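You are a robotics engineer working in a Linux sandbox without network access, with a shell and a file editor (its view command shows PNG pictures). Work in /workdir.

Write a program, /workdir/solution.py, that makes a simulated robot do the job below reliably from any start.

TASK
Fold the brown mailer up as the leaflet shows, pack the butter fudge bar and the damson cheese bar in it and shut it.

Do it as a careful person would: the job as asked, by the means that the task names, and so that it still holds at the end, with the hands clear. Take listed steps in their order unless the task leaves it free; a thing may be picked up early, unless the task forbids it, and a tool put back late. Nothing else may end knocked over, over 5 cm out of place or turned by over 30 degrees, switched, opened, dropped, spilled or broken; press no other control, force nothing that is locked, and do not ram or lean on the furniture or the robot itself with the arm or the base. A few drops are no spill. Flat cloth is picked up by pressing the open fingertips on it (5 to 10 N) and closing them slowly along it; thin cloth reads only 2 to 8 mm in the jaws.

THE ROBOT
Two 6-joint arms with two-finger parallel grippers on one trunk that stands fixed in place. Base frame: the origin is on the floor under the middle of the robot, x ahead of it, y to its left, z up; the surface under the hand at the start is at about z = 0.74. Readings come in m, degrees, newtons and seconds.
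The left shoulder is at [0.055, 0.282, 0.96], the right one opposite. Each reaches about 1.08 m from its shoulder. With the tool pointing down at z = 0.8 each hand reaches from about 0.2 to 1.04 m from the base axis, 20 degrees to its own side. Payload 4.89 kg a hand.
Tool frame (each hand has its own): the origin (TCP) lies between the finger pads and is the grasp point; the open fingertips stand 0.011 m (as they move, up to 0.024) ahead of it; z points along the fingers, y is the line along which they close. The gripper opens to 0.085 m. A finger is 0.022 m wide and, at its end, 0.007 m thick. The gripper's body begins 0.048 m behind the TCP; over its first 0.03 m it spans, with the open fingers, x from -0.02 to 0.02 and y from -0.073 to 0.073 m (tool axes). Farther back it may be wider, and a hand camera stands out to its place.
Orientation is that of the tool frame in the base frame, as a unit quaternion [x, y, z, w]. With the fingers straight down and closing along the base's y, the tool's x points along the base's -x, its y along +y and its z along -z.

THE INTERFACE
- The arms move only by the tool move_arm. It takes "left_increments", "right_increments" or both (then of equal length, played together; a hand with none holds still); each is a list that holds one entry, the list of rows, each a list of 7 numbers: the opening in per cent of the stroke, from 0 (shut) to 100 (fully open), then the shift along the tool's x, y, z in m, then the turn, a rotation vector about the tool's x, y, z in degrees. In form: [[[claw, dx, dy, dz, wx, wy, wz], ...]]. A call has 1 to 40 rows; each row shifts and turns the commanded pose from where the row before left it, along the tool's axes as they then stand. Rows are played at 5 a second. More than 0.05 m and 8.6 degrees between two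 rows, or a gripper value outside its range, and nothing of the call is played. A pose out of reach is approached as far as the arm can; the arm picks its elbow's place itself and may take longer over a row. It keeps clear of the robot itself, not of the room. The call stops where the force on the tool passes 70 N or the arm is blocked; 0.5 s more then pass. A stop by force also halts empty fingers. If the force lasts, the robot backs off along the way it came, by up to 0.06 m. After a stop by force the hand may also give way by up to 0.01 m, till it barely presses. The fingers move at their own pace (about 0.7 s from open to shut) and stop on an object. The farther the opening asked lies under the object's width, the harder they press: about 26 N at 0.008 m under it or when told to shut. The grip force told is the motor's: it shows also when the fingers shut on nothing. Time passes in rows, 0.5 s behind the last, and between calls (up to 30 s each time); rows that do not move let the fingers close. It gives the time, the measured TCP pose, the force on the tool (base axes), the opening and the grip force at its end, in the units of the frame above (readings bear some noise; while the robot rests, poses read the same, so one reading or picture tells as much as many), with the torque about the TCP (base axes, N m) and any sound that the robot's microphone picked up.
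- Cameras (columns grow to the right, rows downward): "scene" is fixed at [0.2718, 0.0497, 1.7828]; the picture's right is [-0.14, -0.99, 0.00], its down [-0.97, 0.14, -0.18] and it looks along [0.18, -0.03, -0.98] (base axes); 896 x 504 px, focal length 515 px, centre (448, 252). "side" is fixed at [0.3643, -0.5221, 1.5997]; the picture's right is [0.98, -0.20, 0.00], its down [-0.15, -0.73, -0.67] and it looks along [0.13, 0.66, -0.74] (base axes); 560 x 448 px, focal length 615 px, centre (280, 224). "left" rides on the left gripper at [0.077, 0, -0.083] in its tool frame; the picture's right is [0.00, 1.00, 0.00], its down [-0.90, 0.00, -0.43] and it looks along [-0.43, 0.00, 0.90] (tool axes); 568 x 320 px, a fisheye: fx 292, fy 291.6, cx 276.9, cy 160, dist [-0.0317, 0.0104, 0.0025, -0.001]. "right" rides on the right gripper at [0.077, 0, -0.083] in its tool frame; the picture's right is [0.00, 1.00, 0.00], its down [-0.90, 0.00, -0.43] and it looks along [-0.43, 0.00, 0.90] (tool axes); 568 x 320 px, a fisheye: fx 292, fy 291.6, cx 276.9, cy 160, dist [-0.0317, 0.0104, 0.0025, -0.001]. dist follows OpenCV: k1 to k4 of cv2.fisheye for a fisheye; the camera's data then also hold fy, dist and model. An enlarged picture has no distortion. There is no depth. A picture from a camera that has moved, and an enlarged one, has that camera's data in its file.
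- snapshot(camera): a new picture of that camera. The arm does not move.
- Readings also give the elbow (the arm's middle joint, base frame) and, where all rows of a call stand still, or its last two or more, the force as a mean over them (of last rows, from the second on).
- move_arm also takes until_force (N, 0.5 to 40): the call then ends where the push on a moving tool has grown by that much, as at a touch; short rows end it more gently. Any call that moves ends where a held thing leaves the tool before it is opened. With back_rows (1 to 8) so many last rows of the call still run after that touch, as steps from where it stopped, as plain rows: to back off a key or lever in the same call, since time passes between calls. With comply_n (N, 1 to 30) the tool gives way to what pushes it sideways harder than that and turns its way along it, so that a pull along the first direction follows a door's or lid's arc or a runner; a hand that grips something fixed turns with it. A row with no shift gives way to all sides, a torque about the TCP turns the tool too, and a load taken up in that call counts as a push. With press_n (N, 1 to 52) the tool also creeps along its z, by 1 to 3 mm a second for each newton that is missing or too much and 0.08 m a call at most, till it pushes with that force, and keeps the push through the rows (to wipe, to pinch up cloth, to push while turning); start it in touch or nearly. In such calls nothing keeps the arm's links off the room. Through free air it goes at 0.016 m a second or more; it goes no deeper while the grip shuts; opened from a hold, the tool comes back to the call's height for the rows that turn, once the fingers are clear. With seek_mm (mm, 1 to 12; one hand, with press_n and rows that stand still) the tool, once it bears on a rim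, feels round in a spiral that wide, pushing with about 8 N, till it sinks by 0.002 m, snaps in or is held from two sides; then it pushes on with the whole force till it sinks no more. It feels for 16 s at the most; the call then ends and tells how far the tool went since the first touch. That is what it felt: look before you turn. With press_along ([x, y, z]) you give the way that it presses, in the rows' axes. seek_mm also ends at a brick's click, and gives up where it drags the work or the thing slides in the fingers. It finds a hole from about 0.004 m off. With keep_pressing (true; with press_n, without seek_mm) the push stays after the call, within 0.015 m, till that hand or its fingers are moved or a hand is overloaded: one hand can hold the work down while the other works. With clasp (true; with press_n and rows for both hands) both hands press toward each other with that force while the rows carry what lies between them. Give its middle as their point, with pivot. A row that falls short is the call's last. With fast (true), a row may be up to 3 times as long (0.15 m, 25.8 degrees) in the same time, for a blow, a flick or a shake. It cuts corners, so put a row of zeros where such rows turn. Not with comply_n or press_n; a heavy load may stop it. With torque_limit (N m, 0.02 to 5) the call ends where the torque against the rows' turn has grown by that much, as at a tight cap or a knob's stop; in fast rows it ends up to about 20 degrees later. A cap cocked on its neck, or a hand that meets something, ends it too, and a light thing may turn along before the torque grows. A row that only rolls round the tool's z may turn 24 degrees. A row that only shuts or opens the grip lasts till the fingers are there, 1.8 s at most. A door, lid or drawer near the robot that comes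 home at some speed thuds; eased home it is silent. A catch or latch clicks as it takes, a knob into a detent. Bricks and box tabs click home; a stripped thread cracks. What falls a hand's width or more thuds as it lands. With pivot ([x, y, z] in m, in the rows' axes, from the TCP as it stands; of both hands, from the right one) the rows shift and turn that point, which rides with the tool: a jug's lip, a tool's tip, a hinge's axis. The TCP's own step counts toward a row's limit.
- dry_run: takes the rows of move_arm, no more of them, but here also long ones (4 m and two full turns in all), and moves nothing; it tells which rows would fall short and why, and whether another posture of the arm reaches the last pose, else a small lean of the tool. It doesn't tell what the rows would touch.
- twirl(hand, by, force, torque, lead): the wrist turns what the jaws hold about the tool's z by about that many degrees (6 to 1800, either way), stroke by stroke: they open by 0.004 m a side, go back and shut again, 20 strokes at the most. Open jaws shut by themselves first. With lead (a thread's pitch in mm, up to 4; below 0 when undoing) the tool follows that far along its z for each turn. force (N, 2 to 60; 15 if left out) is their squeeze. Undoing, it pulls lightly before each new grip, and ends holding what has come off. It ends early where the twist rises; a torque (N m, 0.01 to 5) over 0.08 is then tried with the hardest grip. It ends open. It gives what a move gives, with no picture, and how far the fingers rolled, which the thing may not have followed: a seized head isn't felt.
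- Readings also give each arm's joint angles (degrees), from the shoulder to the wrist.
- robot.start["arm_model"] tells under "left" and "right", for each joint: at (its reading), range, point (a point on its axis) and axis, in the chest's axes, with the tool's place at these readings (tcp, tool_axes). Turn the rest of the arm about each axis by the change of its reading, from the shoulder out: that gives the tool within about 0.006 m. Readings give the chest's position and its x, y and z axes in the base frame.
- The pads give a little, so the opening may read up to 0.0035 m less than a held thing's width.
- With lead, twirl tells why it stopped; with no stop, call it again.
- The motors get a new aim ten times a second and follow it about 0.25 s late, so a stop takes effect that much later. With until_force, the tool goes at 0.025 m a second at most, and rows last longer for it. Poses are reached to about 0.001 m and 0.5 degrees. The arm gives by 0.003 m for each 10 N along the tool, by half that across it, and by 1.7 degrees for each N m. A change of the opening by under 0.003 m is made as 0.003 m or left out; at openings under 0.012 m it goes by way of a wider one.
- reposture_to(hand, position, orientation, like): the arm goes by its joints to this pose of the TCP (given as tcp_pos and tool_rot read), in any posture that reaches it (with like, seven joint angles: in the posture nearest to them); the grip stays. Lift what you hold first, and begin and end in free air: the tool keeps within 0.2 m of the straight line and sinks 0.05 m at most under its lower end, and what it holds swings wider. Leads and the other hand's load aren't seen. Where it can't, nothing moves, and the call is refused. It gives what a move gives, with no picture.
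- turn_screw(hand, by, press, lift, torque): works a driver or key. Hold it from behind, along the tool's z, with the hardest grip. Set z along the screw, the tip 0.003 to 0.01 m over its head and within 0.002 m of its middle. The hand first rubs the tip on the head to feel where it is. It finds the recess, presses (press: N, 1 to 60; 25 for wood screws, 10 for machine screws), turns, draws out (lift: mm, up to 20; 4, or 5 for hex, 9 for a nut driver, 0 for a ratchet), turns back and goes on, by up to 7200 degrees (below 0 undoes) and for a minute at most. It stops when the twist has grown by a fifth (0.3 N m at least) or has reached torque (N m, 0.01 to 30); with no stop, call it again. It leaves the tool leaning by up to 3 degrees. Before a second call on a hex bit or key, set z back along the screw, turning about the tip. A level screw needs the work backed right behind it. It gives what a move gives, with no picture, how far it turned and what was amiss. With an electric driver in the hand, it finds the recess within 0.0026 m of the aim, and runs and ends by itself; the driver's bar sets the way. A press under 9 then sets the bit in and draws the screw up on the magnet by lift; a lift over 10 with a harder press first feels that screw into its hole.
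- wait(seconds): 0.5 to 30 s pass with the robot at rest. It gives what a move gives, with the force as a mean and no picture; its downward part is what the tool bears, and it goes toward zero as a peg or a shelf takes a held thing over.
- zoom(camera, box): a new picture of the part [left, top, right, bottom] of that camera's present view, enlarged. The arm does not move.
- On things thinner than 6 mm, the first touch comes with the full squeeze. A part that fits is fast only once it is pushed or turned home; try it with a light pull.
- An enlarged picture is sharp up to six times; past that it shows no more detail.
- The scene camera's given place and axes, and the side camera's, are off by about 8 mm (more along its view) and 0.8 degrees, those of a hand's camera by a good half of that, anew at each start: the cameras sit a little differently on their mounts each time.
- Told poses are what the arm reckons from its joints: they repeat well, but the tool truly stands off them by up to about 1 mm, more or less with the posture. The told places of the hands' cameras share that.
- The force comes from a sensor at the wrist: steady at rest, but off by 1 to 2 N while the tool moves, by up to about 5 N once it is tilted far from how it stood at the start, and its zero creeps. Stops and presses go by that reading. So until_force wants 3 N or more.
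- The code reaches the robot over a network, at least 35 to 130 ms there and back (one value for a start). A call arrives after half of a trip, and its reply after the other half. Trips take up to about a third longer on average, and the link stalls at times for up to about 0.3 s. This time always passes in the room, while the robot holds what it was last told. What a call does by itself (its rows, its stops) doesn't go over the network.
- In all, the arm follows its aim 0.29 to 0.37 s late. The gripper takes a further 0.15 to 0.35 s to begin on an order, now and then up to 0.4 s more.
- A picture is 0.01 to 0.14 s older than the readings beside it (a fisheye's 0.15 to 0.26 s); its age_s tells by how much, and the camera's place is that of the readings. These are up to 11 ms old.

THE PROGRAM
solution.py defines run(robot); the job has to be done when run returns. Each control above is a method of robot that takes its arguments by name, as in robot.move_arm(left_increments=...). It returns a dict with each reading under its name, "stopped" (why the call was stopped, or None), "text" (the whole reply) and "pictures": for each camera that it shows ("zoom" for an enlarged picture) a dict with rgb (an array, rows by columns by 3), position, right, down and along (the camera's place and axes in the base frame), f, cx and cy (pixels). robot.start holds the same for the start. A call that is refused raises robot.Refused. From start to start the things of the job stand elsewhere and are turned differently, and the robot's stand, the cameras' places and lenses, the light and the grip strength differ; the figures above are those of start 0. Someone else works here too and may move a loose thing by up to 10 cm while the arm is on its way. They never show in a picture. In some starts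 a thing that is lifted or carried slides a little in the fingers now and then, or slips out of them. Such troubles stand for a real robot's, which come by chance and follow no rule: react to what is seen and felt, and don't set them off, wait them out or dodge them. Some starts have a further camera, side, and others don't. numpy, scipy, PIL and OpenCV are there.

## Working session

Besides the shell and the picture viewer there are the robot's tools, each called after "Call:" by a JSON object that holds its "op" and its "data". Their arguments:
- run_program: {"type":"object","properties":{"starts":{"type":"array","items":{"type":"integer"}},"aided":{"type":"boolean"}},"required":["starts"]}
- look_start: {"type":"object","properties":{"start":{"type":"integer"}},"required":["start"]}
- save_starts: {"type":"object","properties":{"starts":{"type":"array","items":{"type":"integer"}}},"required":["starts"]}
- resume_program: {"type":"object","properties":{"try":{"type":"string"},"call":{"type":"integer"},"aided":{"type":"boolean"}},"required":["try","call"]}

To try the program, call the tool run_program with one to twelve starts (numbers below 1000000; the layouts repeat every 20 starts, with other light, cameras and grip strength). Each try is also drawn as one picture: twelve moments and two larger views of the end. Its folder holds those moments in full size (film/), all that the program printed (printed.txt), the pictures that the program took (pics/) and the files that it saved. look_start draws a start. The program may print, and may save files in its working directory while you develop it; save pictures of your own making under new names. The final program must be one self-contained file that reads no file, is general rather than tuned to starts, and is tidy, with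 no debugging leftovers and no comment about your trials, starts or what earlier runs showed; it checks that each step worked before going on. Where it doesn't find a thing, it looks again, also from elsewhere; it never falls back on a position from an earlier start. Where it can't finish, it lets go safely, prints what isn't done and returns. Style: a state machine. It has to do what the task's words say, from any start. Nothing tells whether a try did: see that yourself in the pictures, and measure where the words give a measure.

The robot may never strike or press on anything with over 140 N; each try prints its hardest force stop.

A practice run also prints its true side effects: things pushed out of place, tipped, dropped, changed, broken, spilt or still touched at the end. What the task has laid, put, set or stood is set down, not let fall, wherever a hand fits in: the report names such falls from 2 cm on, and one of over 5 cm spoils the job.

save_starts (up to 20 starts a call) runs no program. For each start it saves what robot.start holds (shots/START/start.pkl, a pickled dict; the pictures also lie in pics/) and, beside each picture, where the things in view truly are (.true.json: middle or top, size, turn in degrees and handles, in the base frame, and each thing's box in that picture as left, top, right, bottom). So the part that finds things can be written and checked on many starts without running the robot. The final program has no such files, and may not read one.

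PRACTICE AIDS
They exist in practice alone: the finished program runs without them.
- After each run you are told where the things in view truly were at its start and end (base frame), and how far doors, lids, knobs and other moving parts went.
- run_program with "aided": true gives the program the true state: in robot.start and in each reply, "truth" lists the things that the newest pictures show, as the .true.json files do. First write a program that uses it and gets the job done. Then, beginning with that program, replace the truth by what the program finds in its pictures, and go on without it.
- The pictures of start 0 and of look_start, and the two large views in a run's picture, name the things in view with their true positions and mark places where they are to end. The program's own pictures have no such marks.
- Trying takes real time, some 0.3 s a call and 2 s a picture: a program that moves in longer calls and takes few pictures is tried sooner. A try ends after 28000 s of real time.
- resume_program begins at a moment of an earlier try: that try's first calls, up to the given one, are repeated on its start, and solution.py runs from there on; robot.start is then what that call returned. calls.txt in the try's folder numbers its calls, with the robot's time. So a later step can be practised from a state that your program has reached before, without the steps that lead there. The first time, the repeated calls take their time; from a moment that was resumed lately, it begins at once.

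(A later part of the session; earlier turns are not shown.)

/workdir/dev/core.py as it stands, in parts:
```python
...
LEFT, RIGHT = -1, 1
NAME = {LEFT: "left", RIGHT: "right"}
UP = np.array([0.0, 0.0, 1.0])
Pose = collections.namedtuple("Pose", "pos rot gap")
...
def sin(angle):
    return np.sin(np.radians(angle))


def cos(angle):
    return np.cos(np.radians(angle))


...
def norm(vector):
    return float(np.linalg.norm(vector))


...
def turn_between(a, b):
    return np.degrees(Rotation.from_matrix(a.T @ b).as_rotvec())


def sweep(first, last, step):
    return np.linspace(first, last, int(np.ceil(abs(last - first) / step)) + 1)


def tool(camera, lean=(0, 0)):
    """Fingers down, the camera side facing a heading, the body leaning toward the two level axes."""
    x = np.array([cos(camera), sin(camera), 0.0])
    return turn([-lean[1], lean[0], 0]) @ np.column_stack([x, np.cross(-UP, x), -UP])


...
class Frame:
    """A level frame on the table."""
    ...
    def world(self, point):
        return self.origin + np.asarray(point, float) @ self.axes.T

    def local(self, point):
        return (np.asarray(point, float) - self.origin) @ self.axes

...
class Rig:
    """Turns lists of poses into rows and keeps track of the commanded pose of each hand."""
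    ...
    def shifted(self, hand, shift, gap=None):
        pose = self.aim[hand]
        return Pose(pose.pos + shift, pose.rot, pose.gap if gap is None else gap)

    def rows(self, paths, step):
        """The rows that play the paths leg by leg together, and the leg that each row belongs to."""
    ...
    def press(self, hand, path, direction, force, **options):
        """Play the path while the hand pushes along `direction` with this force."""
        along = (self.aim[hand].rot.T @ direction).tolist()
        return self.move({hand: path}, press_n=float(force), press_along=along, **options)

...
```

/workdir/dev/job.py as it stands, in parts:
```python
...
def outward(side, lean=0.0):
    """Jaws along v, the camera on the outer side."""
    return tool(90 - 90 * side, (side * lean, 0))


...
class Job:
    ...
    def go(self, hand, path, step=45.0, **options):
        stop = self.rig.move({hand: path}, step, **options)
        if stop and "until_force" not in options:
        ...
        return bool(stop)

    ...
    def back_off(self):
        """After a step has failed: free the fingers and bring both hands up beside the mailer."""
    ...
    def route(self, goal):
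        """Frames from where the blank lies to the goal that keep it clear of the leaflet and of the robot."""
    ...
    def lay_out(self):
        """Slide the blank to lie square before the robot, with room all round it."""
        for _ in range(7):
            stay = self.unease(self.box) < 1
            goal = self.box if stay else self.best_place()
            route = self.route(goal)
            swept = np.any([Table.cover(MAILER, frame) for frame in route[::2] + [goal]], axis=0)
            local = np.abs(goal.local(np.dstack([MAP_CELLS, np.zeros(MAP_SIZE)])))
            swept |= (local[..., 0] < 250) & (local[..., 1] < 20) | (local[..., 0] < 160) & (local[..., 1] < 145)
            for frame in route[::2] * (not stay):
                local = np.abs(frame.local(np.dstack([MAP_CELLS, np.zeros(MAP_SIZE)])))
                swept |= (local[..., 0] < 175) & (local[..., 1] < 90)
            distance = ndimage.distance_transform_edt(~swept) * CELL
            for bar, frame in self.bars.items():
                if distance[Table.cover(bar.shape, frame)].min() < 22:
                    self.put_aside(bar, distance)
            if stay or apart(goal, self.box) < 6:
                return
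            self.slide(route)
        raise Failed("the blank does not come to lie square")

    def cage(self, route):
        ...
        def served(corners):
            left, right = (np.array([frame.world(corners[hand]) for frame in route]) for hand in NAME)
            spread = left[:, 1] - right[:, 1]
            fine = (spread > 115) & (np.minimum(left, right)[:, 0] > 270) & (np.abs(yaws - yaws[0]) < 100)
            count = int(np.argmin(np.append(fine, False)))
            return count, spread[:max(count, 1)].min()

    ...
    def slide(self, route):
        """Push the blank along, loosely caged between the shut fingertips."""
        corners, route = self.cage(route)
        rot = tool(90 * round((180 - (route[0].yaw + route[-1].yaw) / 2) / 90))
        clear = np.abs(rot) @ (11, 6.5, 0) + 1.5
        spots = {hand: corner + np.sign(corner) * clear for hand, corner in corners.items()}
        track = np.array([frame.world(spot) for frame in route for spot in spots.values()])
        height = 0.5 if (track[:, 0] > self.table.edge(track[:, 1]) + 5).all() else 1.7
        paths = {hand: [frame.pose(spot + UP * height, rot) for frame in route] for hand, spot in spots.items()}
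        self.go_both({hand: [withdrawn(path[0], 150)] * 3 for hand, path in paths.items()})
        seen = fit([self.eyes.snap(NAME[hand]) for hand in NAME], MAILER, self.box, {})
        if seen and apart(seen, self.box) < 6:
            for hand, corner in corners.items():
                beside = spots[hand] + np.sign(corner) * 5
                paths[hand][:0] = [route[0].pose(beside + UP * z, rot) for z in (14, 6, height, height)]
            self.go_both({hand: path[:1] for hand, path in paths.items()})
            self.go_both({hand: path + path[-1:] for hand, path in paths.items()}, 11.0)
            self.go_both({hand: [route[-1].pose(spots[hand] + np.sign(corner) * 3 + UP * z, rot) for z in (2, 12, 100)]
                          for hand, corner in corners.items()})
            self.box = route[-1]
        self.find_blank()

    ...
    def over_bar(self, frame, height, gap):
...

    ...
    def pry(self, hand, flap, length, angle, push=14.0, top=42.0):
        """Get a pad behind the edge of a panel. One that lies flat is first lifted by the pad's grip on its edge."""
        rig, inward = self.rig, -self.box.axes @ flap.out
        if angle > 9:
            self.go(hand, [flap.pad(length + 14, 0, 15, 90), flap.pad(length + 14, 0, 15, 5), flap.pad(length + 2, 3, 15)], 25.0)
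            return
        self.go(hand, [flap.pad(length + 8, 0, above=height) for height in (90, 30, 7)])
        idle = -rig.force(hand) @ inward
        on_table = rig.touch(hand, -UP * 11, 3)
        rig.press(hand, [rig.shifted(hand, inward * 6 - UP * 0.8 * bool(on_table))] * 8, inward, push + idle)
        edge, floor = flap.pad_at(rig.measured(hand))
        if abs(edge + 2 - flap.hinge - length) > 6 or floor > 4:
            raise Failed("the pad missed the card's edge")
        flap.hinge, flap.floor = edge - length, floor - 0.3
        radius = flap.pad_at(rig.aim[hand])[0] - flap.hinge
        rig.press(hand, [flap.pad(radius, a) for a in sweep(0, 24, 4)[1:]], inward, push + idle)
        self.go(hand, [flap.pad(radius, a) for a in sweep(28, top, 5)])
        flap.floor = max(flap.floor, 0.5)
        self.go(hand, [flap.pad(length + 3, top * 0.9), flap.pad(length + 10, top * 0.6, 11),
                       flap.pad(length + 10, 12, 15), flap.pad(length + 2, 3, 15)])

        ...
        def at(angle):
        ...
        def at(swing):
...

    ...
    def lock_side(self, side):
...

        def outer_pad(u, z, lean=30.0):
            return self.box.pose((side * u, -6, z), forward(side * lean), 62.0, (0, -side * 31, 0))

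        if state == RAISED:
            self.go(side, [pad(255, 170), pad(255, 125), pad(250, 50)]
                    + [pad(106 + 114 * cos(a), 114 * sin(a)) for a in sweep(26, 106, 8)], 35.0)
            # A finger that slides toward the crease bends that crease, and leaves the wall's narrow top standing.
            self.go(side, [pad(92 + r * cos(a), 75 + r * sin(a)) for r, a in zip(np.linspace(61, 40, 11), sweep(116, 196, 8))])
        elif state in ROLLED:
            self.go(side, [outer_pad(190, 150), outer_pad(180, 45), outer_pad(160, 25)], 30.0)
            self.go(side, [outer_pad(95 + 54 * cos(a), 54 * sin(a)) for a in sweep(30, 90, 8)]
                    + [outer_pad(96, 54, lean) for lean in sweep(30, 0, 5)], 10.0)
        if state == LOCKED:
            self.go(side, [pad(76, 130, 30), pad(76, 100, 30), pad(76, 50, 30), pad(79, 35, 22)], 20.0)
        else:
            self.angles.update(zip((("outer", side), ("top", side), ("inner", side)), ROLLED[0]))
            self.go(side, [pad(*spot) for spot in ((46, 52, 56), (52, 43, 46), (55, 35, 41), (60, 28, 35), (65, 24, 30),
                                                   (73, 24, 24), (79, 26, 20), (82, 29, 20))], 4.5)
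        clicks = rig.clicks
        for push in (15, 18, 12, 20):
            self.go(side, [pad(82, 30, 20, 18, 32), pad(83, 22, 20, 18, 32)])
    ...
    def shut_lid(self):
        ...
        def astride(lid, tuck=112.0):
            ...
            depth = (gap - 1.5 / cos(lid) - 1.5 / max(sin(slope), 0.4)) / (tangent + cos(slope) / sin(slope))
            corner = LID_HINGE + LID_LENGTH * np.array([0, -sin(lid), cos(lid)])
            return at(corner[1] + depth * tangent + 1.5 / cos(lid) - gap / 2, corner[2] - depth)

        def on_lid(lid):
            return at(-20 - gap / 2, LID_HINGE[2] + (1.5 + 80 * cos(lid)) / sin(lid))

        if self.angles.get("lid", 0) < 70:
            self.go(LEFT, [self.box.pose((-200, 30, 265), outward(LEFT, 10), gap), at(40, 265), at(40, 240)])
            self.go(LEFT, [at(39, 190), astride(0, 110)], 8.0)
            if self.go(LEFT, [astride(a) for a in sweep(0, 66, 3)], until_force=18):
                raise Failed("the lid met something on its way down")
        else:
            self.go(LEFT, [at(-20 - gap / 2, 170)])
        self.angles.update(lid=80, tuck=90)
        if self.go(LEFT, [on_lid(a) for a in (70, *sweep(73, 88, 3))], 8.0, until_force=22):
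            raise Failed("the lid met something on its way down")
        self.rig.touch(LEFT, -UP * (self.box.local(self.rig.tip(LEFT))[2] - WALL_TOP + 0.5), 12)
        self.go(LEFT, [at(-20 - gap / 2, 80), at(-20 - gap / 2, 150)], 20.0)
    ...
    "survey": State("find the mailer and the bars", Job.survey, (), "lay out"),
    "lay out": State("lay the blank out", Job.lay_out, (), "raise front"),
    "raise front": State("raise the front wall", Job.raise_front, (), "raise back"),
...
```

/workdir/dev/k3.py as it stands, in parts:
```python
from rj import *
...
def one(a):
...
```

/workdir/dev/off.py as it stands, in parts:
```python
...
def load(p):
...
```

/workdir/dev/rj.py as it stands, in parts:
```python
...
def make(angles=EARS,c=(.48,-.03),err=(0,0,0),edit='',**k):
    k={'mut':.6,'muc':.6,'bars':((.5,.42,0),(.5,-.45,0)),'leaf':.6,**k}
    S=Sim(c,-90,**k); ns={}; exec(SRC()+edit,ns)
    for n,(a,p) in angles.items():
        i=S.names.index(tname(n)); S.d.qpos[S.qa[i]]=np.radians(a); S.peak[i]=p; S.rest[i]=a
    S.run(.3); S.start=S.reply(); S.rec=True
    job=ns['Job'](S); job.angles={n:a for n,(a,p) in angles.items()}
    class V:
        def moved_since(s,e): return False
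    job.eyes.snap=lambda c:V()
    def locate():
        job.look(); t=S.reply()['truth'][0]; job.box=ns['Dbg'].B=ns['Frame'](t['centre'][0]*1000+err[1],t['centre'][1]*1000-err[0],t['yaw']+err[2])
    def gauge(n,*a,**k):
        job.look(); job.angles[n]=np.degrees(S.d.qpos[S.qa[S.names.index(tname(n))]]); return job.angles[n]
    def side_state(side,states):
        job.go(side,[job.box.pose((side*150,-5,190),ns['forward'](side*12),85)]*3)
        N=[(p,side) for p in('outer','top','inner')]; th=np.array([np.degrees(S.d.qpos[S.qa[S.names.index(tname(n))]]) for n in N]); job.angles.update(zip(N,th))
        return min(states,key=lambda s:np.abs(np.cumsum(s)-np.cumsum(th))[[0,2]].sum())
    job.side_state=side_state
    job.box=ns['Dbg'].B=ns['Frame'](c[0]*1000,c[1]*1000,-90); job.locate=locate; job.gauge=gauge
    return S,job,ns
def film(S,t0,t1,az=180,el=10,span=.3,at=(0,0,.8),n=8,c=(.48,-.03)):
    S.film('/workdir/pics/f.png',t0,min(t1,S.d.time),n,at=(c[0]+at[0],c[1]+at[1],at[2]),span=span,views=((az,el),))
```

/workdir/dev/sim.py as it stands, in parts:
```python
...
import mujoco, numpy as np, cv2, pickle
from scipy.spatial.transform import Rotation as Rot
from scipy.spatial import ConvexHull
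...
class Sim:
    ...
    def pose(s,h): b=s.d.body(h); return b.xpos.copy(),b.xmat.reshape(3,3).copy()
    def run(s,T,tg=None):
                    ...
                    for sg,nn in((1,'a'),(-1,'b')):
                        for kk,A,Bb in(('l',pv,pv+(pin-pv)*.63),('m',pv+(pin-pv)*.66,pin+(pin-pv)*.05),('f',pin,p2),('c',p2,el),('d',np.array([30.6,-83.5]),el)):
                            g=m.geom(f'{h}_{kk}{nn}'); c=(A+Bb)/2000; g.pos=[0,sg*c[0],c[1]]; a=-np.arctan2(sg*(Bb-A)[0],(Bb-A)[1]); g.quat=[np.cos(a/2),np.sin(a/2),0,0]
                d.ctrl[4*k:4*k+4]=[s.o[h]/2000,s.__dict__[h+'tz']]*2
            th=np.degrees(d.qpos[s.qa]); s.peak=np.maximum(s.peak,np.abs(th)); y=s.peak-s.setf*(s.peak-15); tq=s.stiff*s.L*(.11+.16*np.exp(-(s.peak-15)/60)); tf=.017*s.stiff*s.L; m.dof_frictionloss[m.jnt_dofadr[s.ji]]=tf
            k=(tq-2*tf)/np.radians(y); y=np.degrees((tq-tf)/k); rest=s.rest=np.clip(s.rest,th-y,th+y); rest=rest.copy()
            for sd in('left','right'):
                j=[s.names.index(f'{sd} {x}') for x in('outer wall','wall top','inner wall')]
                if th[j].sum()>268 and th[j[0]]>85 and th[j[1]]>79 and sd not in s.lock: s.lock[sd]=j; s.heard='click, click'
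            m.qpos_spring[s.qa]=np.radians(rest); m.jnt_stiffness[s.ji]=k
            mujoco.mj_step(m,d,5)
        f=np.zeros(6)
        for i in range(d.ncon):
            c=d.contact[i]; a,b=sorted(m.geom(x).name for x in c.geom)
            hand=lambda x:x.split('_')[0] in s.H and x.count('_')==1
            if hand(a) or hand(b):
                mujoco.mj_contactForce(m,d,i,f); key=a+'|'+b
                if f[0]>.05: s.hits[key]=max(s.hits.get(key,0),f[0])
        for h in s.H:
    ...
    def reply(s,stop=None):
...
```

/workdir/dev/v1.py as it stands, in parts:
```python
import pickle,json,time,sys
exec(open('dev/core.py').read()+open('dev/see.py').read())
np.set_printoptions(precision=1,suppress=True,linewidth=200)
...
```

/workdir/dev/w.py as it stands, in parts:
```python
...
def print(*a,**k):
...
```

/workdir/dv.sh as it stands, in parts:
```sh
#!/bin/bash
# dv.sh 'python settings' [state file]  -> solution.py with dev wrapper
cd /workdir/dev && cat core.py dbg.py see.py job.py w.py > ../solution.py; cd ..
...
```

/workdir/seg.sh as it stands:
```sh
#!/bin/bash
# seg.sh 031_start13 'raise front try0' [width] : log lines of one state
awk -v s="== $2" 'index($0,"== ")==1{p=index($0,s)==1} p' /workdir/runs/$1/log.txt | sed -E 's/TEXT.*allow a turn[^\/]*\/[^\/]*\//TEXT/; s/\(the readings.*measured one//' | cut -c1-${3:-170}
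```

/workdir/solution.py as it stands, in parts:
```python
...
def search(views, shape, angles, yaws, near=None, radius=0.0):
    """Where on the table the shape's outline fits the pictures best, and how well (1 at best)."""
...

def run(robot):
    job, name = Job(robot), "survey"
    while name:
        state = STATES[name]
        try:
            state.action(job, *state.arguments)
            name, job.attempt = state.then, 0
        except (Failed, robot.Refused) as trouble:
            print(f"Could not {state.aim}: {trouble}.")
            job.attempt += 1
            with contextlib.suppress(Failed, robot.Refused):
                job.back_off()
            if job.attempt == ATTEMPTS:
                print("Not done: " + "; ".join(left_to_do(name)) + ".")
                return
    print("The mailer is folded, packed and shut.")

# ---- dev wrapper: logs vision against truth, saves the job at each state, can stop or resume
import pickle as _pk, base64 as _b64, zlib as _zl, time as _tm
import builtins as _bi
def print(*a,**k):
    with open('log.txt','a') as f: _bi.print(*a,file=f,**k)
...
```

```bash
cd /workdir && python3 - <<'E'
s=open('dev/job.py').read()
s=s.replace('''            self.go(side, [outer_pad(190, 150), outer_pad(180, 45), outer_pad(160, 25)], 30.0)
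            self.go(side, [outer_pad(95 + 54 * cos(a), 54 * sin(a)) for a in sweep(30, 90, 8)]
                    + [outer_pad(96, 54, lean) for lean in sweep(30, 0, 5)], 10.0)
''','''            self.go(side, [outer_pad(210, 140), outer_pad(195, 75), outer_pad(165, 48)], 30.0)
            self.go(side, [outer_pad(96 + 57 * cos(a), 57 * sin(a)) for a in sweep(36, 90, 8)]
                    + [outer_pad(96, 56, lean) for lean in sweep(45, 0, 5)], 10.0)
''').replace("def outer_pad(u, z, lean=30.0)","def outer_pad(u, z, lean=45.0)")
open('dev/job.py','w').write(s)
E
cd dev; time python3 k3.py "[('A',1,1,0),('B',.7,1.3,0),('B',.85,1,0),('C',.85,1,0),('D',1,1,0),('A',1,1.3,2)]"; cd ..;  ./seg.sh 031_start2 'shut' 200; ./seg.sh 031_start6 'shut' 200;
```

```text
('A', 1, 1, 0) OK slid0 38/74s164 38/74s164 38/74s200 53/121s264 58/119s267 57/123s270F-15,-10 91/90s270F-15,34 71/108s269 71/108s269
('B', 0.7, 1.3, 0) OK slid3 69/39s197 83/84s256F-15,-7 83/84s256F-16,15 80/89s257F-14,-4 78/92s259F-15,39 74/98s261F-10,-3 69/111s270F-17,-9 93/88s270F-18,34 91/88s269 91/88s269
('B', 0.85, 1, 0) OK slid4 68/40s197 78/91s258F-11,-6 78/92s259F-13,12 70/104s263F-11,-6 71/106s266F-15,39 68/108s266 70/110s270F-18,-12 93/88s270F-18,34 91/88s269 91/88s269
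('C', 0.85, 1, 0) OK slid2 56/54s199 74/97s260F-7,-5 74/98s261F-10,10 68/112s270F-9,-6 92/89s270F-15,34 89/90s269 89/90s269
('D', 1, 1, 0) OK slid1 16/94s199 40/130s261F-6,-4 49/126s265 53/126s270F-14,-9 91/90s270F-15,34 75/104s269 75/104s269
('A', 1, 1.3, 2) OK slid0 38/74s164 38/74s164 38/74s199 54/122s266 59/120s269 57/123s270F-15,-10 91/90s270F-15,34 41/74s169 41/74s169 the tabs did not click into their slots
== shut try0 call 349 t=710 cpu=21
713s l(-0,40,240) o56 [rF35] | BW90 FW90 LLW92 LWT89 RBE90 RFE90 RIW89 RLW92 ROW90 RWT90 TF48 @1,0,1 y0 b(-47,3,13 y0) d(18,5,13 y0) 
716s l(-0,34,165) F-0.1,0.9,1.1 o56 [rF35] | BW90 FW90 LLW92 LWT89 RBE90 RFE90 RIW89 RLW92 ROW90 RWT90 TF48 @1,0,1 y0 b(-47,3,13 y0) d(17,5,13 y0) 
718s l(-0,20,160) F-0.5,3.3,3.2 o58 [rF35] STOP touch | BW91 FW90 LLW92 LWT89 L6 RBE90 RFE90 RIW89 RLW92 ROW90 RWT90 TF44 @1,0,1 y0 b(-47,3,13 y0) d(17,5,13 y0) 
Could not shut the lid: the lid met something on its way down.
722s l(-17,16,251) o72 [rF35] | BW91 FW90 LLW92 LWT89 L2 RBE90 RFE90 RIW89 RLW92 ROW90 RWT90 TF45 @1,0,1 y0 b(-47,3,13 y0) d(17,5,13 y0) 
723s l(-16,16,251) o72 [rF36] | BW91 FW90 LLW92 LWT89 L2 RBE90 RFE90 RIW89 RLW92 ROW90 RWT90 TF45 @1,0,1 y0 b(-47,3,13 y0) d(17,5,13 y0) 
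725s l(-255,-9,215) F0.2,1.4,0.8 o85 [rF35] | BW91 FW90 LLW92 LWT89 L2 RBE90 RFE90 RIW89 RLW92 ROW90 RWT90 TF45 @1,0,1 y0 b(-47,3,13 y0) d(17,5,13 y0) 
728s r(135,-22,168) o49 | BW91 FW90 LLW92 LWT89 L2 RBE90 RFE90 RIW89 RLW92 ROW90 RWT90 TF45 @1,0,1 y0 b(-47,3,13 y0) d(17,5,13 y0) 
728s r(135,-22,168) o49 | BW91 FW90 LLW92 LWT89 L2 RBE90 RFE90 RIW89 RLW92 ROW90 RWT90 TF45 @1,0,1 y0 b(-47,3,13 y0) d(17,5,13 y0) 
== shut try1 call 357 t=728 cpu=21
730s l(-255,-11,216) F0.2,0.7,1.4 o85 r(254,-10,215) o85 | LBE90 LFE90 LIW90 LLW92 LOW90 LWT89 RBE90 RFE90 RIW89 RLW92 ROW90 RWT90 @1,0,1 y0 b(-47,3,13 y0) d(17,5,13 y0) 
  fit#360 b n2 moved 0.8 err -1.5,0.1,-0.6
732s r(136,-25,166) o50 | BW91 FW90 LLW92 LWT89 L2 RBE90 RFE90 RIW89 RLW92 ROW90 RWT90 TF45 @1,-0,1 y1 b(-46,3,13 y1) d(18,5,13 y1) 
734s r(97,-24,83) o50 | BW91 FW90 LLW92 LWT89 L2 RBE90 RFE90 RIW89 RLW92 ROW90 RWT90 TF45 @1,-0,1 y1 b(-46,3,13 y1) d(18,5,13 y1) 
736s r(97,-24,69) o50 STOP touch | BW91 FW90 LLW92 LWT89 L2 RBE90 RFE90 RIW89 RLW92 ROW90 RWT90 TF45 @1,-0,1 y1 b(-46,3,13 y1) d(18,5,13 y1) 
739s r(97,-23,69) e0,-1,14 F0.3,-3.5,34.7 o52 | BW91 FW90 LLW92 LWT89 L2 RBE90 RFE90 RIW89 RLW92 ROW90 RWT90 TF45 @1,-0,1 y1 b(-46,3,13 y1) d(18,5,13 y1) 
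742s l(-0,40,240) o56 [rF35] | BW91 FW90 LLW92 LWT89 L2 RBE90 RFE90 RIW89 RLW92 ROW90 RWT90 TF45 @1,-0,1 y1 b(-46,3,13 y1) d(18,5,13 y1) 
746s l(0,34,166) F1.4,0.1,2.5 o55 [rF35] | BW89 FW90 LLW92 LWT89 L4 RBE90 RFE90 RIW89 RLW92 ROW90 RWT90 TF109 @1,-0,1 y1 b(-46,3,13 y1) d(18,5,13 y1) 
751s l(0,-18,97) e0,0,3 F0.6,-1.5,7.8 o57 [rF34] | BW91 FW90 LLW92 LWT89 L61 RBE90 RFE90 RIW89 RLW92 ROW90 RWT90 TF115 @1,-0,1 y1 b(-46,3,13 y1) d(18,5,13 y1) 
754s l(0,-47,74) F0.3,-0.2,3.2 o55 [rF35] | FW89 LFE90 LLW92 LWT89 L87 RBE90 RFE90 RIW89 RLW92 ROW90 RWT90 TF92 @1,-0,1 y1 b(-46,3,13 y1) d(18,5,13 y1) 
756s l(0,-48,70) e0,0,2 F1.0,0.3,3.1 o55 [rF35] | FW89 LFE90 LLW92 LWT89 L90 RBE90 RFE90 RIW89 RLW92 ROW90 RWT90 TF89 @1,-0,1 y1 b(-46,3,13 y1) d(18,5,13 y1) 
757s l(0,-47,150) o55 [rF35] | BW91 FW89 LLW92 LWT89 L90 RBE90 RFE90 RIW89 RLW92 ROW90 RWT90 TF89 @1,-0,1 y1 b(-46,3,13 y1) d(18,5,13 y1) 
760s r(135,-22,168) o49 | FW89 LFE90 LIW90 LLW92 LWT89 L90 RFE90 RIW89 RLW92 ROW90 RWT90 TF89 @1,-0,1 y1 b(-46,3,13 y1) d(18,5,13 y1) 
760s r(135,-22,168) o49 | FW89 LFE90 LIW90 LLW92 LWT89 L90 RFE90 RIW89 RLW92 ROW90 RWT90 TF89 @1,-0,1 y1 b(-46,3,13 y1) d(18,5,13 y1) 
762s l(-255,-11,215) F0.6,0.8,1.3 o85 r(255,-10,215) o85 | LBE90 LFE90 LIW90 LLW92 LOW90 LWT89 RBE90 RFE90 RIW89 RLW92 ROW90 RWT90 @1,-0,1 y1 b(-46,3,13 y1) d(18,5,13 y1) 
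  fit#377 b n2 moved 2.4 err -1.0,-0.9,0.1
  gauge lid 90 true 90.4
The mailer is folded, packed and shut.
== shut try0 call 309 t=630 cpu=15
633s l(0,39,240) o56 [rF36] | BW90 FW90 LLW91 LWT86 L2 RBE90 RFE90 RIW94 RLW91 ROW90 RWT86 TF50 @-1,0,1 y0 b(-48,6,13 y0) d(18,5,13 y0) 
636s l(0,33,166) F0.7,-0.7,2.9 o56 [rF35] | BW90 FW90 LLW91 LWT86 L5 RBE90 RFE90 RIW94 RLW91 ROW90 RWT86 TF109 @-1,0,1 y0 b(-48,6,13 y0) d(17,5,13 y0) 
641s l(0,-19,97) e0,0,4 F1.6,-0.5,6.6 o58 [rF35] | BW91 FW90 LLW91 LWT86 L61 RBE90 RFE90 RIW94 RLW91 ROW90 RWT86 TF114 @-1,0,1 y0 b(-48,6,13 y0) d(17,5,13 y0) 
646s l(-0,-49,73) F0.3,-0.8,2.6 o56 [rF36] | FW89 LFE90 LLW91 LWT86 L88 RBE90 RFE90 RIW94 RLW91 ROW90 RWT86 TF92 @-1,0,1 y0 b(-48,6,13 y0) d(17,5,13 y0) 
646s l(-0,-49,73) F0.3,-0.8,2.6 o56 [rF36] | FW89 LFE90 LLW91 LWT86 L88 RBE90 RFE90 RIW94 RLW91 ROW90 RWT86 TF92 @-1,0,1 y0 b(-48,6,13 y0) d(17,5,13 y0) 
647s l(1,-48,70) F-0.1,-0.9,1.9 o56 [rF35] | FW89 LFE90 LLW91 LWT86 L91 RBE90 RFE90 RIW94 RLW91 ROW90 RWT86 TF89 @-1,0,1 y0 b(-48,6,13 y0) d(17,5,13 y0) 
648s l(0,-48,150) o56 [rF35] | BW91 FW89 LLW91 LWT86 L91 RBE90 RFE90 RIW94 RLW91 ROW90 RWT86 TF89 @-1,0,1 y0 b(-48,6,13 y0) d(17,5,13 y0) 
651s r(136,-23,167) F1.2,-1.1,-0.2 o50 | FW89 LFE90 LIW93 LLW91 LWT86 L91 RFE90 RIW94 RLW91 ROW90 RWT86 TF89 @-1,0,1 y0 b(-48,6,13 y0) d(17,5,13 y0) 
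651s r(136,-23,167) F1.2,-1.1,-0.2 o50 | FW89 LFE90 LIW93 LLW91 LWT86 L91 RFE90 RIW94 RLW91 ROW90 RWT86 TF89 @-1,0,1 y0 b(-48,6,13 y0) d(17,5,13 y0) 
653s l(-255,-10,215) o85 r(254,-11,215) o85 | LBE90 LFE90 LIW93 LLW91 LOW90 LWT86 RBE90 RFE90 RIW94 RLW91 ROW90 RWT86 @-1,0,1 y0 b(-48,6,13 y0) d(17,5,13 y0) 
  fit#321 b n2 moved 0.9 err 0.5,-0.4,-0.1
  gauge lid 90 true 91.0
The mailer is folded, packed and shut.
real	0m18.462s
user	0m35.692s
sys	0m0.118s
```

```bash
cd /workdir && ./seg.sh 031_start2 'lay out' 140 | cut -c1-140 | grep -v '^  fit#.* [bd] n1' | head -70
```

```text
== lay out try0 call 10 t=10 cpu=5
18s l(314,65,140) o80 |  @-0,-0,1 y0 
20s l(315,64,45) o80 |  @-0,-0,1 y0 
21s l(315,64,32) o80 |  @-0,-0,1 y0 
22s l(315,64,7) o80 |  @-0,-0,1 y0 
25s l(315,65,7) o46 |  @-0,-0,1 y0 
26s l(315,64,23) F0.2,0.1,-2.0 o46 |  @-0,-0,1 y0 
28s l(425,111,19) F-0.1,-0.2,-1.4 o46 |  @-0,-0,1 y0 
30s l(426,110,7) o46 STOP touch |  @-0,-0,1 y0 
32s l(425,111,9) o55 |  @-0,-0,1 y0 
33s l(425,111,60) o55 |  @-0,-0,1 y0 
34s l(425,111,141) o80 |  @-0,-0,1 y0 
37s l(158,68,151) F1.1,0.3,0.7 r(-158,-69,151) |  @-0,-0,1 y0 
  fit#27 b n2 moved 0.1 err 0.5,0.1,-0.2
39s l(163,73,15) e0,-1,1 r(-163,-74,14) |  @-0,-0,1 y0 
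46s l(161,-76,3) e0,-0,3 F2.6,3.0,6.7 r(-107,139,3) e-0,-1,3 F-4.4,-2.6,8.4 |  @20,27,2 y-44 
48s l(166,-78,101) r(-110,141,100) |  @20,27,2 y-44 
51s l(277,147,216) o85 r(-133,-37,215) o85 |  @20,27,2 y-44 
  fit#33 b n2 moved 5.4 err -0.0,0.8,-0.7
57s l(158,68,152) r(-157,-68,151) |  @0,-1,2 y1 d(37,-322,10 y37) 
  fit#36 b n2 moved 0.5 err 0.2,1.1,-0.6
58s l(162,73,15) r(-163,-73,15) |  @-0,-1,2 y1 d(36,-322,10 y37) 
62s l(170,26,3) e0,0,3 F0.1,3.4,6.1 r(-172,-3,3) e0,-0,3 F-0.2,-3.5,6.3 |  @1,8,2 y-13 d(36,-322,10 y37) 
64s l(174,28,101) r(-176,-4,100) |  @1,8,2 y-13 d(36,-322,10 y37) 
67s l(97,269,216) F1.1,-0.7,0.6 o85 r(-67,-150,215) o85 |  @1,8,2 y-13 d(36,-322,10 y37) 
  fit#42 b n2 moved 4.7 err -0.0,0.7,-0.6
72s l(158,68,152) r(-158,-69,151) |  @0,-1,2 y1 
  fit#45 b n2 moved 0.5 err 0.3,0.8,-0.5
74s l(162,74,15) r(-162,-74,14) |  @-0,-1,2 y0 
77s l(162,55,1) r(-165,-48,1) |  @-3,4,2 y-6 
78s l(165,58,101) r(-168,-50,100) |  @-3,4,2 y-6 
82s l(33,277,217) o85 r(-25,-170,216) o85 |  @-3,4,2 y-6 
  fit#51 b n2 moved 10.3 err 0.2,0.6,-0.1
87s l(157,69,152) e-1,1,1 r(-157,-68,151) |  @-0,-1,2 y0 
  fit#54 b n2 moved 0.8 err 0.7,1.0,-0.0
88s l(162,73,16) e-1,0,2 r(-163,-74,14) |  @-1,-1,2 y0 
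91s l(161,55,3) e-1,1,3 F1.2,1.9,2.6 r(-164,-48,3) e1,-0,2 F0.2,-3.3,4.1 |  @-2,3,2 y-4 
93s l(164,57,102) r(-169,-50,101) |  @-2,3,2 y-4 
96s l(11,278,215) o85 r(-4,-172,215) o85 |  @-2,3,2 y-4 
  fit#60 b n2 moved 4.8 err 0.0,0.6,-0.6
104s l(-152,73,150) r(153,-73,151) |  @-0,-1,2 y1 b(79,389,10 y-64) 
  fit#63 b n2 moved 0.4 err -0.2,0.4,-0.5
105s l(-156,78,14) r(159,-78,15) |  @0,-0,2 y1 b(79,389,10 y-64) 
113s l(42,204,0) F-1.6,0.8,4.0 r(-91,-108,1) |  @-5,17,2 y-56 b(79,389,10 y-64) 
114s l(44,207,99) r(-94,-111,100) |  @-4,17,2 y-56 b(79,389,10 y-64) 
118s l(15,275,214) o85 r(35,-175,216) o85 |  @-4,17,2 y-56 b(79,389,10 y-64) 
  fit#69 b n2 moved 5.8 err -1.5,0.2,-0.1
123s l(-153,74,150) r(153,-73,151) |  @1,-0,2 y0 
  fit#72 b n2 moved 0.2 err -1.4,0.1,-0.0
125s l(-157,79,13) r(157,-77,15) |  @1,-0,2 y0 
130s l(-129,140,1) F-2.0,-1.6,4.3 r(58,-142,3) e-0,1,3 F3.0,1.5,5.6 |  @-15,-3,2 y-19 
132s l(-130,145,99) r(59,-146,101) |  @-16,-4,2 y-20 
135s l(-203,158,214) o85 r(183,-73,216) o85 |  @-16,-4,2 y-20 
  fit#78 b n2 moved 6.0 err -1.1,0.4,0.3
140s l(-153,73,150) r(153,-73,151) |  @1,-0,2 y-0 
  fit#81 b n2 moved 0.5 err -0.9,0.1,0.4
142s l(-158,78,13) r(157,-78,15) e-1,0,1 |  @1,-0,2 y-0 
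145s l(-154,97,0) F-1.3,-2.4,3.8 r(117,-105,3) e-0,1,3 F2.9,2.3,5.7 |  @-12,-3,2 y-6 
147s l(-156,100,99) r(119,-109,101) |  @-12,-4,2 y-7 
150s l(-230,89,214) o85 r(211,2,216) e-1,1,1 o85 |  @-12,-4,2 y-7 
  fit#87 b n2 moved 4.7 err -1.2,0.4,0.3
Could not lay the blank out: the blank does not come to lie square.
155s l(-240,66,302) o85 |  @1,-0,2 y-0 
156s l(-240,66,302) o85 |  @1,-0,2 y-0 
159s r(234,33,306) e-1,1,1 o85 |  @1,-0,2 y-0 
160s r(234,33,306) e-1,1,1 o85 |  @1,-0,2 y-0 
== lay out try1 call 91 t=160 cpu=17
  box [456.4 -34.8] -85.7 unease 0.54 clear 27
```

```bash
cd /workdir && for s in 13 6 19; do echo "## $s"; ./seg.sh 031_start$s 'lay out' 140 | grep -E '^[0-9]+s l\([-0-9]+,[-0-9]+,(-?[0-9]|1[3-6])\).* r\(' | cut -c1-130; done
```

```text
## 13
35s l(-158,77,15) r(158,-78,14) |  @1,-1,1 y-0 
38s l(-99,160,1) F-1.5,0.3,1.7 r(87,-123,3) e0,1,3 F3.5,-1.0,5.7 |  @3,12,2 y-22 
50s l(-158,78,14) r(158,-78,14) F-0.3,-0.1,1.4 |  @1,-0,2 y-0 
52s l(-151,97,1) r(130,-93,0) |  @-10,1,2 y-6 
## 6
43s l(-158,-78,14) r(159,78,15) |  @0,-0,1 y0 
48s l(-113,-199,2) r(87,76,4) e0,1,2 F2.1,-0.0,3.0 |  @-12,-16,2 y9 
61s l(-158,-78,14) r(159,78,14) |  @-0,0,2 y0 
65s l(-129,-165,2) r(113,73,3) e1,-0,2 F1.2,0.1,2.1 |  @-5,-15,2 y8 
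77s l(-158,-78,14) r(159,78,14) |  @1,-0,2 y-0 
80s l(-144,-131,3) e-0,-0,2 F0.6,2.7,4.1 r(129,70,3) e0,-0,2 F1.2,0.7,2.7 |  @-5,-12,2 y5 
## 19
19s l(160,73,14) r(-165,-74,15) |  @-1,-0,1 y0 d(73,-236,10 y-83) 
22s l(172,33,3) e-0,-0,2 F-1.1,2.3,4.4 r(-169,6,3) e1,-1,3 F0.5,-3.5,7.2 |  @-0,19,2 y-17 d(73,-236,10 y-83) 
34s l(162,71,15) r(-164,-74,15) |  @-1,-0,2 y1 
37s l(162,57,2) e-0,-0,2 F-1.1,1.7,2.4 r(-165,-46,2) e0,-0,2 F1.3,-2.7,5.1 |  @-1,5,2 y-4 
48s l(161,72,15) r(-165,-73,15) |  @-0,-0,2 y1 b(77,398,10 y-86) 
51s l(162,56,2) e-0,-1,2 F0.1,1.6,2.5 r(-166,-45,3) e0,-0,2 F0.8,-2.5,4.9 |  @-1,5,2 y-4 b(77,398,10 y-86) 
64s l(-159,77,15) e-1,-0,1 r(157,-79,14) |  @0,-0,2 y1 b(43,399,10 y-81) 
73s l(34,245,3) e-0,-1,2 F-3.9,0.2,7.7 r(-92,-69,3) e0,-1,3 F2.3,-2.1,5.5 |  @-36,45,2 y-42 b(43,399,10 y-81) 
85s l(-158,77,15) e1,-1,1 r(158,-78,15) |  @-0,0,2 y1 
90s l(-84,195,3) e1,-1,3 F-1.2,-1.1,3.6 r(37,-121,3) e0,-1,3 F2.3,0.8,5.1 |  @-23,16,2 y-21 
102s l(-158,77,13) r(158,-79,15) e0,-1,1 |  @0,-0,2 y-0 
106s l(-126,143,0) F-1.0,-0.5,0.9 r(108,-103,3) e1,0,3 F1.9,1.0,4.3 |  @-3,14,2 y-15 
```

```bash
cd /workdir && for s in 13 6 19 2; do echo "## $s"; grep -A2 -E '[lr]\([-0-9]+,[-0-9]+,-?[0-9]\) .*o40' runs/031_start$s/log.txt | grep -E 'o4[0-3]' | grep -E '[lr]\([-0-9]+,[-0-9]+,-?[0-6]\)'| sed -E 's/\|.*//; s/\[[a-zA-Z0-9]*\]//' | tr '\n' ';'; echo; done
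```

```text
## 13
72s  r(30,-114,3) o40 STOP touch ;74s  r(29,-97,5) e-0,-3,4 F-0.1,-6.3,8.8 o41 ;98s  r(29,-114,3) o40 STOP touch ;100s  r(30,-105,3) e-0,-5,2 F-0.5,-13.1,4.9 o42 ;132s  r(25,292,2) F-0.2,0.7,1.5 o40 STOP touch ;134s  r(25,280,4) e0,5,-0 F0.4,13.7,-0.4 o42 ;
## 6
102s  r(30,-115,1) o40 STOP touch ;105s  r(30,-105,0) e0,-5,2 F0.2,-13.0,5.1 o42 ;141s  r(25,292,4) o40 STOP touch ;143s  r(25,279,4) e-1,5,-0 F-2.6,12.6,-0.2 o42 ;335s l(-221,-1,4) o40  STOP touch ;337s l(-211,-1,4) e-5,-1,1 F-11.8,-1.3,2.3 o42  ;399s  r(220,-1,4) o40 STOP touch ;401s  r(211,-1,3) e5,-1,1 F11.9,-2.3,2.3 o42 ;
## 19
127s  r(30,-113,3) F-0.1,1.1,2.5 o40 STOP touch ;130s  r(29,-104,3) e-1,-5,2 F-2.0,-12.8,6.1 o43 ;162s  r(25,293,4) o40 STOP touch ;165s  r(25,280,4) e-1,5,0 F-1.8,13.2,0.2 o43 ;347s l(-221,-1,4) F-0.2,0.1,1.9 o40  STOP touch ;349s l(-212,-1,3) e-4,-0,1 F-10.2,-1.0,3.2 o42  ;410s  r(221,-1,4) o40 STOP touch ;412s  r(211,-0,3) e4,0,1 F10.3,0.6,2.0 o42 ;
## 2
176s  r(31,-114,3) o40 STOP touch ;178s  r(30,-104,3) e0,-5,2 F1.0,-12.8,5.1 o42 ;212s  r(25,292,4) F-0.7,-0.7,1.1 o40 STOP touch ;215s  r(25,280,5) e-0,6,-0 F-0.8,13.8,-0.5 o43 ;401s l(-221,-1,4) o40  STOP touch ;404s l(-211,-1,3) e-5,0,1 F-11.5,0.4,3.2 o42  ;472s  r(220,0,3) o40 STOP touch ;475s  r(212,1,3) e5,-0,1 F11.4,-0.4,1.7 o42 ;
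```

```bash
cd /workdir && python3 - <<'E'
s=open('dev/job.py').read()
s=s.replace('''        rig.press(hand, [rig.shifted(hand, inward * 6 - UP * 0.8 * bool(on_table))] * 8, inward, push + idle)
''','''        self.go(hand, [rig.shifted(hand, inward * 9 - UP * 0.8 * bool(on_table))], 2.0)
        rig.press(hand, [rig.aim[hand]] * 7, inward, push + idle)
''')
s=s.replace('''            self.go(LEFT, [self.box.pose((-200, 30, 265), outward(LEFT, 10), gap), at(40, 265), at(40, 240)])
            self.go(LEFT, [at(39, 190), astride(0, 110)], 8.0)
''','''            self.go(LEFT, [self.box.pose((-200, 40, 265), outward(LEFT, 10), gap), at(66, 265), at(66, 245)])
            self.go(LEFT, [at(60 + gap / 2 - 44 * sin(a), 185 + 44 * cos(a)) for a in sweep(30, 80, 10)]
                    + [at(39, 185), astride(0, 110)], 8.0)
''')
s=s.replace("fine = (spread > 115) &","fine = (spread > 30) &")
s=s.replace('''        rot = tool(90 * round((180 - (route[0].yaw + route[-1].yaw) / 2) / 90))
        clear = np.abs(rot) @ (11, 6.5, 0) + 1.5
        spots = {hand: corner + np.sign(corner) * clear for hand, corner in corners.items()}
''','''        # The fingers' backs are bevelled and would ride up on the card, so their corners do the pushing.
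        diagonal = 45 * np.sign(corners[LEFT][0] * corners[LEFT][1])
        rot = tool(diagonal + 180 * round((180 - diagonal - (route[0].yaw + route[-1].yaw) / 2) / 180))
        spots = {hand: corner + np.sign(corner) * 14 for hand, corner in corners.items()}
''').replace("height = 0.5 if (track","height = 0.0 if (track").replace("else 1.7","else 1.5").replace("for hand, path in paths.items()}, 11.0)","for hand, path in paths.items()}, 9.0)").replace("for _ in range(7):\n            stay","for _ in range(8):\n            stay")
open('dev/job.py','w').write(s)
s=open('dev/rj.py').read()
s=s.replace("    job.side_state=side_state\n","""    job.side_state=side_state
    def tb(bar):
        t=S.reply()['truth'][1+(bar is ns['DAMSON'])]; return ns['Frame'](t['centre'][0]*1000,t['centre'][1]*1000,t['yaw'])
    def aim_at_bar(hand,bar,height):
        job.bars[bar]=tb(bar); job.go(hand,[job.over_bar(job.bars[bar],height,80)]*3); return job.bars[bar]
    job.aim_at_bar=aim_at_bar; ns['fit']=lambda v,shape,*a,**k:tb(ns['FUDGE'] if shape is ns['FUDGE'].shape else ns['DAMSON'])
""")
open('dev/rj.py','w').write(s)
s=open('dev/sim.py').read()
s=s.replace("s.heard='click, click'\n","s.heard='click, click'\n            for j in s.lock.values(): rest[j]=90;k[j]=3\n")
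open('dev/sim.py','w').write(s)
E
cat > dev/k4.py <<'E'
from rj import *
import time
S,job,ns=make({}); ns['Dbg'].quiet=True; rec=[]; mv=ns['Rig'].move; name='raise front'
def m(s,p,*a,**k):
    for h,path in p.items():
        for q in path: rec.append((name,h,np.round(job.box.local(q.pos)),np.round(ns['Rotation'].from_matrix(job.box.axes.T@q.rot).as_rotvec(),3)))
    return mv(s,p,*a,**k)
ns['Rig'].move=m
while name:
    st=ns['STATES'][name]
    try: st.action(job,*st.arguments); print(name,round(S.d.time),end='; '); name=st.then; job.attempt=0
    except ns['Failed'] as e:
        print('\nFAIL',name,e,ns['short'](S.reply())); job.attempt+=1; job.back_off()
        if job.attempt==2: break
print(ns['short'](S.reply())); pickle.dump(rec,open('/tmp/way.pk','wb')); print(len(rec))
E
cd dev; time python3 k4.py | cut -c1-600
```

```text
raise front 34; raise back 91; set back 121; set front 138; right ears 168; left ears 210; square 230; raise left 266; lock left 289; raise right 327; lock right 350; pack fudge 394; pack damson 433; fold tuck 454; 
FAIL right wing a wing of the lid still stands out BW91 FW86 LBE90 LFE90 LIW90 LOW90 LWT90 RBE90 RFE90 RIW90 ROW90 RWT90 TF49 @17,-77,1 y-37 b(-21,-43,13 y-38) d(32,-77,13 y-35)
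right wing 525; left wing 563; shut 584; BW91 FW86 LBE90 LFE90 LIW90 LLW93 LOW90 LWT90 L91 RBE90 RFE90 RIW90 RLW93 ROW90 RWT90 TF89 @0,0,1 y0 b(-52,4,13 y-2) d(12,9,13 y1)
1313
real	2m4.122s
user	2m3.709s
sys	0m0.182s
```

```bash
cd /workdir
python3 - <<'E'
import pickle,base64,zlib,numpy as np
rec=pickle.load(open('/tmp/way.pk','rb'))
out=[];last={}
for n,h,p,r in rec:
    if h in last and np.abs(last[h][0]-p).max()<8 and np.abs(last[h][1]-r).max()<.08: continue
    if n.startswith('pack') and abs(p[0])>260: continue
    last[h]=(p,r); out.append((n,h,p.tolist(),r.tolist()))
print(len(out))
src=open('dev/core.py').read()+f"\nWAY={out!r}\n"+'''
def run(robot):
    rig=Rig(robot); start=dict(rig.aim); log=open('log.txt','w')
    for X,Y,YAW in ((365,-30,-90),(385,-30,-90),(400,-30,-90),(385,-70,-90),(385,10,-90),(560,-30,-90)):
        box=Frame(X,Y,YAW); print('##',X,Y,YAW,file=log)
        for hand in NAME:
            todo=[w for w in WAY if w[1]==hand]
            while todo:
                pose=start[hand]; rows=[]; L=T=0
                for n,h,p,r in todo[:40]:
                    rot=box.axes@Rotation.from_rotvec(r).as_matrix(); pos=box.world(p); sh=pose.rot.T@(pos-pose.pos)/1000; tu=turn_between(pose.rot,rot)
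                    L+=norm(sh); T+=norm(tu)
                    if L>3.8 or T>680: break
                    rows.append([50,*sh.tolist(),*tu.tolist()]); pose=Pose(pos,rot,0)
                text=robot.dry_run(**{NAME[hand]+'_increments':[rows]})['text']
                m=re.search(r'row (\\d+)',text); k=len(rows)
                if m and 'short' in text:
                    k=int(m.group(1)); w=todo[k-1]; print(NAME[hand],w[0],w[2],np.round(Rotation.from_rotvec(w[3]).as_matrix()[:,2],2).tolist(),'row',k,'::',text[:330].replace('\\n',' / '),file=log)
                todo=todo[k:]
'''
open('solution.py','w').write(src)
E
```

```text
702
```

Call:
{"op": "run_program", "data": {"starts": [13]}}

```text
start 13: the program ran to its end; ended at 10 s after 187 calls; force stops 0; side effects: none; picture: runs/032_start13/film.png
truly, at the start (base frame, m): brown mailer middle [0.381, -0.046, 0.741], turned -59.0 degrees; butter fudge bar middle [0.53, 0.222, 0.75], turned 154.0 degrees; brown mailer inside top [0.385, -0.044, 0.743], turned -59.0 degrees; damson cheese bar middle [0.513, -0.349, 0.75], turned -139.0 degrees; brown mailer right inner wall middle [0.486, -0.217, 0.741], turned to 0.0 degrees (shut 90.0, open 0.0); brown mailer left lid wing middle [0.483, 0.141, 0.741], turned to 0.0 degrees (shut 90.0, open 0.0); brown mailer tuck flap middle [0.612, 0.095, 0.741], turned to -0.0 degrees (shut 90.0, open 0.0); brown mailer lid middle [0.538, 0.05, 0.741], turned to -0.0 degrees (shut 90.0, open 0.0); brown mailer right wall top middle [0.467, -0.186, 0.741], turned to 0.0 degrees (shut 90.0, open 0.0); brown mailer left back ear middle [0.399, 0.101, 0.741], turned to 0.0 degrees (shut 90.0, open 0.0); brown mailer right outer wall middle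 [0.448, -0.154, 0.741], turned to -0.0 degrees (shut 90.0, open 0.0); brown mailer back wall middle [0.461, 0.002, 0.741], turned to -0.0 degrees (shut 90.0, open 0.0); leaflet middle [0.802, 0.044, 0.873], turned -76.0 degrees; brown mailer right back ear middle [0.52, -0.098, 0.741], turned to 0.0 degrees (shut 90.0, open 0.0); brown mailer right lid wing middle [0.594, -0.041, 0.741], turned to 0.0 degrees (shut 90.0, open 0.0); brown mailer right front ear middle [0.364, -0.193, 0.741], turned to -0.0 degrees (shut 90.0, open 0.0)
truly, at the end (base frame, m): brown mailer middle [0.381, -0.046, 0.741], turned -59.0 degrees; butter fudge bar middle [0.53, 0.222, 0.75], turned 154.0 degrees; brown mailer inside top [0.385, -0.044, 0.743], turned -59.0 degrees; damson cheese bar middle [0.513, -0.349, 0.75], turned -139.0 degrees; brown mailer right inner wall middle [0.486, -0.217, 0.741], turned to 0.0 degrees (shut 90.0, open 0.0); brown mailer left lid wing middle [0.483, 0.141, 0.741], turned to 0.0 degrees (shut 90.0, open 0.0); brown mailer tuck flap middle [0.612, 0.095, 0.741], turned to -0.0 degrees (shut 90.0, open 0.0); brown mailer lid middle [0.538, 0.05, 0.741], turned to -0.0 degrees (shut 90.0, open 0.0); brown mailer right wall top middle [0.467, -0.186, 0.741], turned to 0.0 degrees (shut 90.0, open 0.0); brown mailer left back ear middle [0.399, 0.101, 0.741], turned to 0.0 degrees (shut 90.0, open 0.0); brown mailer right outer wall middle [0.448, -0.154, 0.741], turned to -0.0 degrees (shut 90.0, open 0.0); brown mailer back wall middle [0.461, 0.002, 0.741], turned to -0.0 degrees (shut 90.0, open 0.0); leaflet middle [0.802, 0.044, 0.873], turned -76.0 degrees; brown mailer right back ear middle [0.52, -0.098, 0.741], turned to 0.0 degrees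 (shut 90.0, open 0.0); brown mailer right lid wing middle [0.594, -0.041, 0.741], turned to 0.0 degrees (shut 90.0, open 0.0); brown mailer right front ear middle [0.364, -0.193, 0.741], turned to -0.0 degrees (shut 90.0, open 0.0)
truly, parts that move: brown mailer right inner wall turns from 90 (shut) to 0 (open) degrees: 0 at the start, 0 to 0 on the way, 0 at the end; brown mailer left lid wing turns from 90 (shut) to 0 (open) degrees: 0 at the start, 0 to 0 on the way, 0 at the end; brown mailer tuck flap turns from 90 (shut) to 0 (open) degrees: -0 at the start, -0 to -0 on the way, -0 at the end; brown mailer lid turns from 90 (shut) to 0 (open) degrees: -0 at the start, -0 to -0 on the way, -0 at the end; brown mailer right wall top turns from 90 (shut) to 0 (open) degrees: 0 at the start, 0 to 0 on the way, 0 at the end; brown mailer left back ear turns from 90 (shut) to 0 (open) degrees: 0 at the start, 0 to 0 on the way, 0 at the end; brown mailer right outer wall turns from 90 (shut) to 0 (open) degrees: -0 at the start, -0 to -0 on the way, -0 at the end; brown mailer back wall turns from 90 (shut) to 0 (open) degrees: -0 at the start, -0 to -0 on the way, -0 at the end
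```

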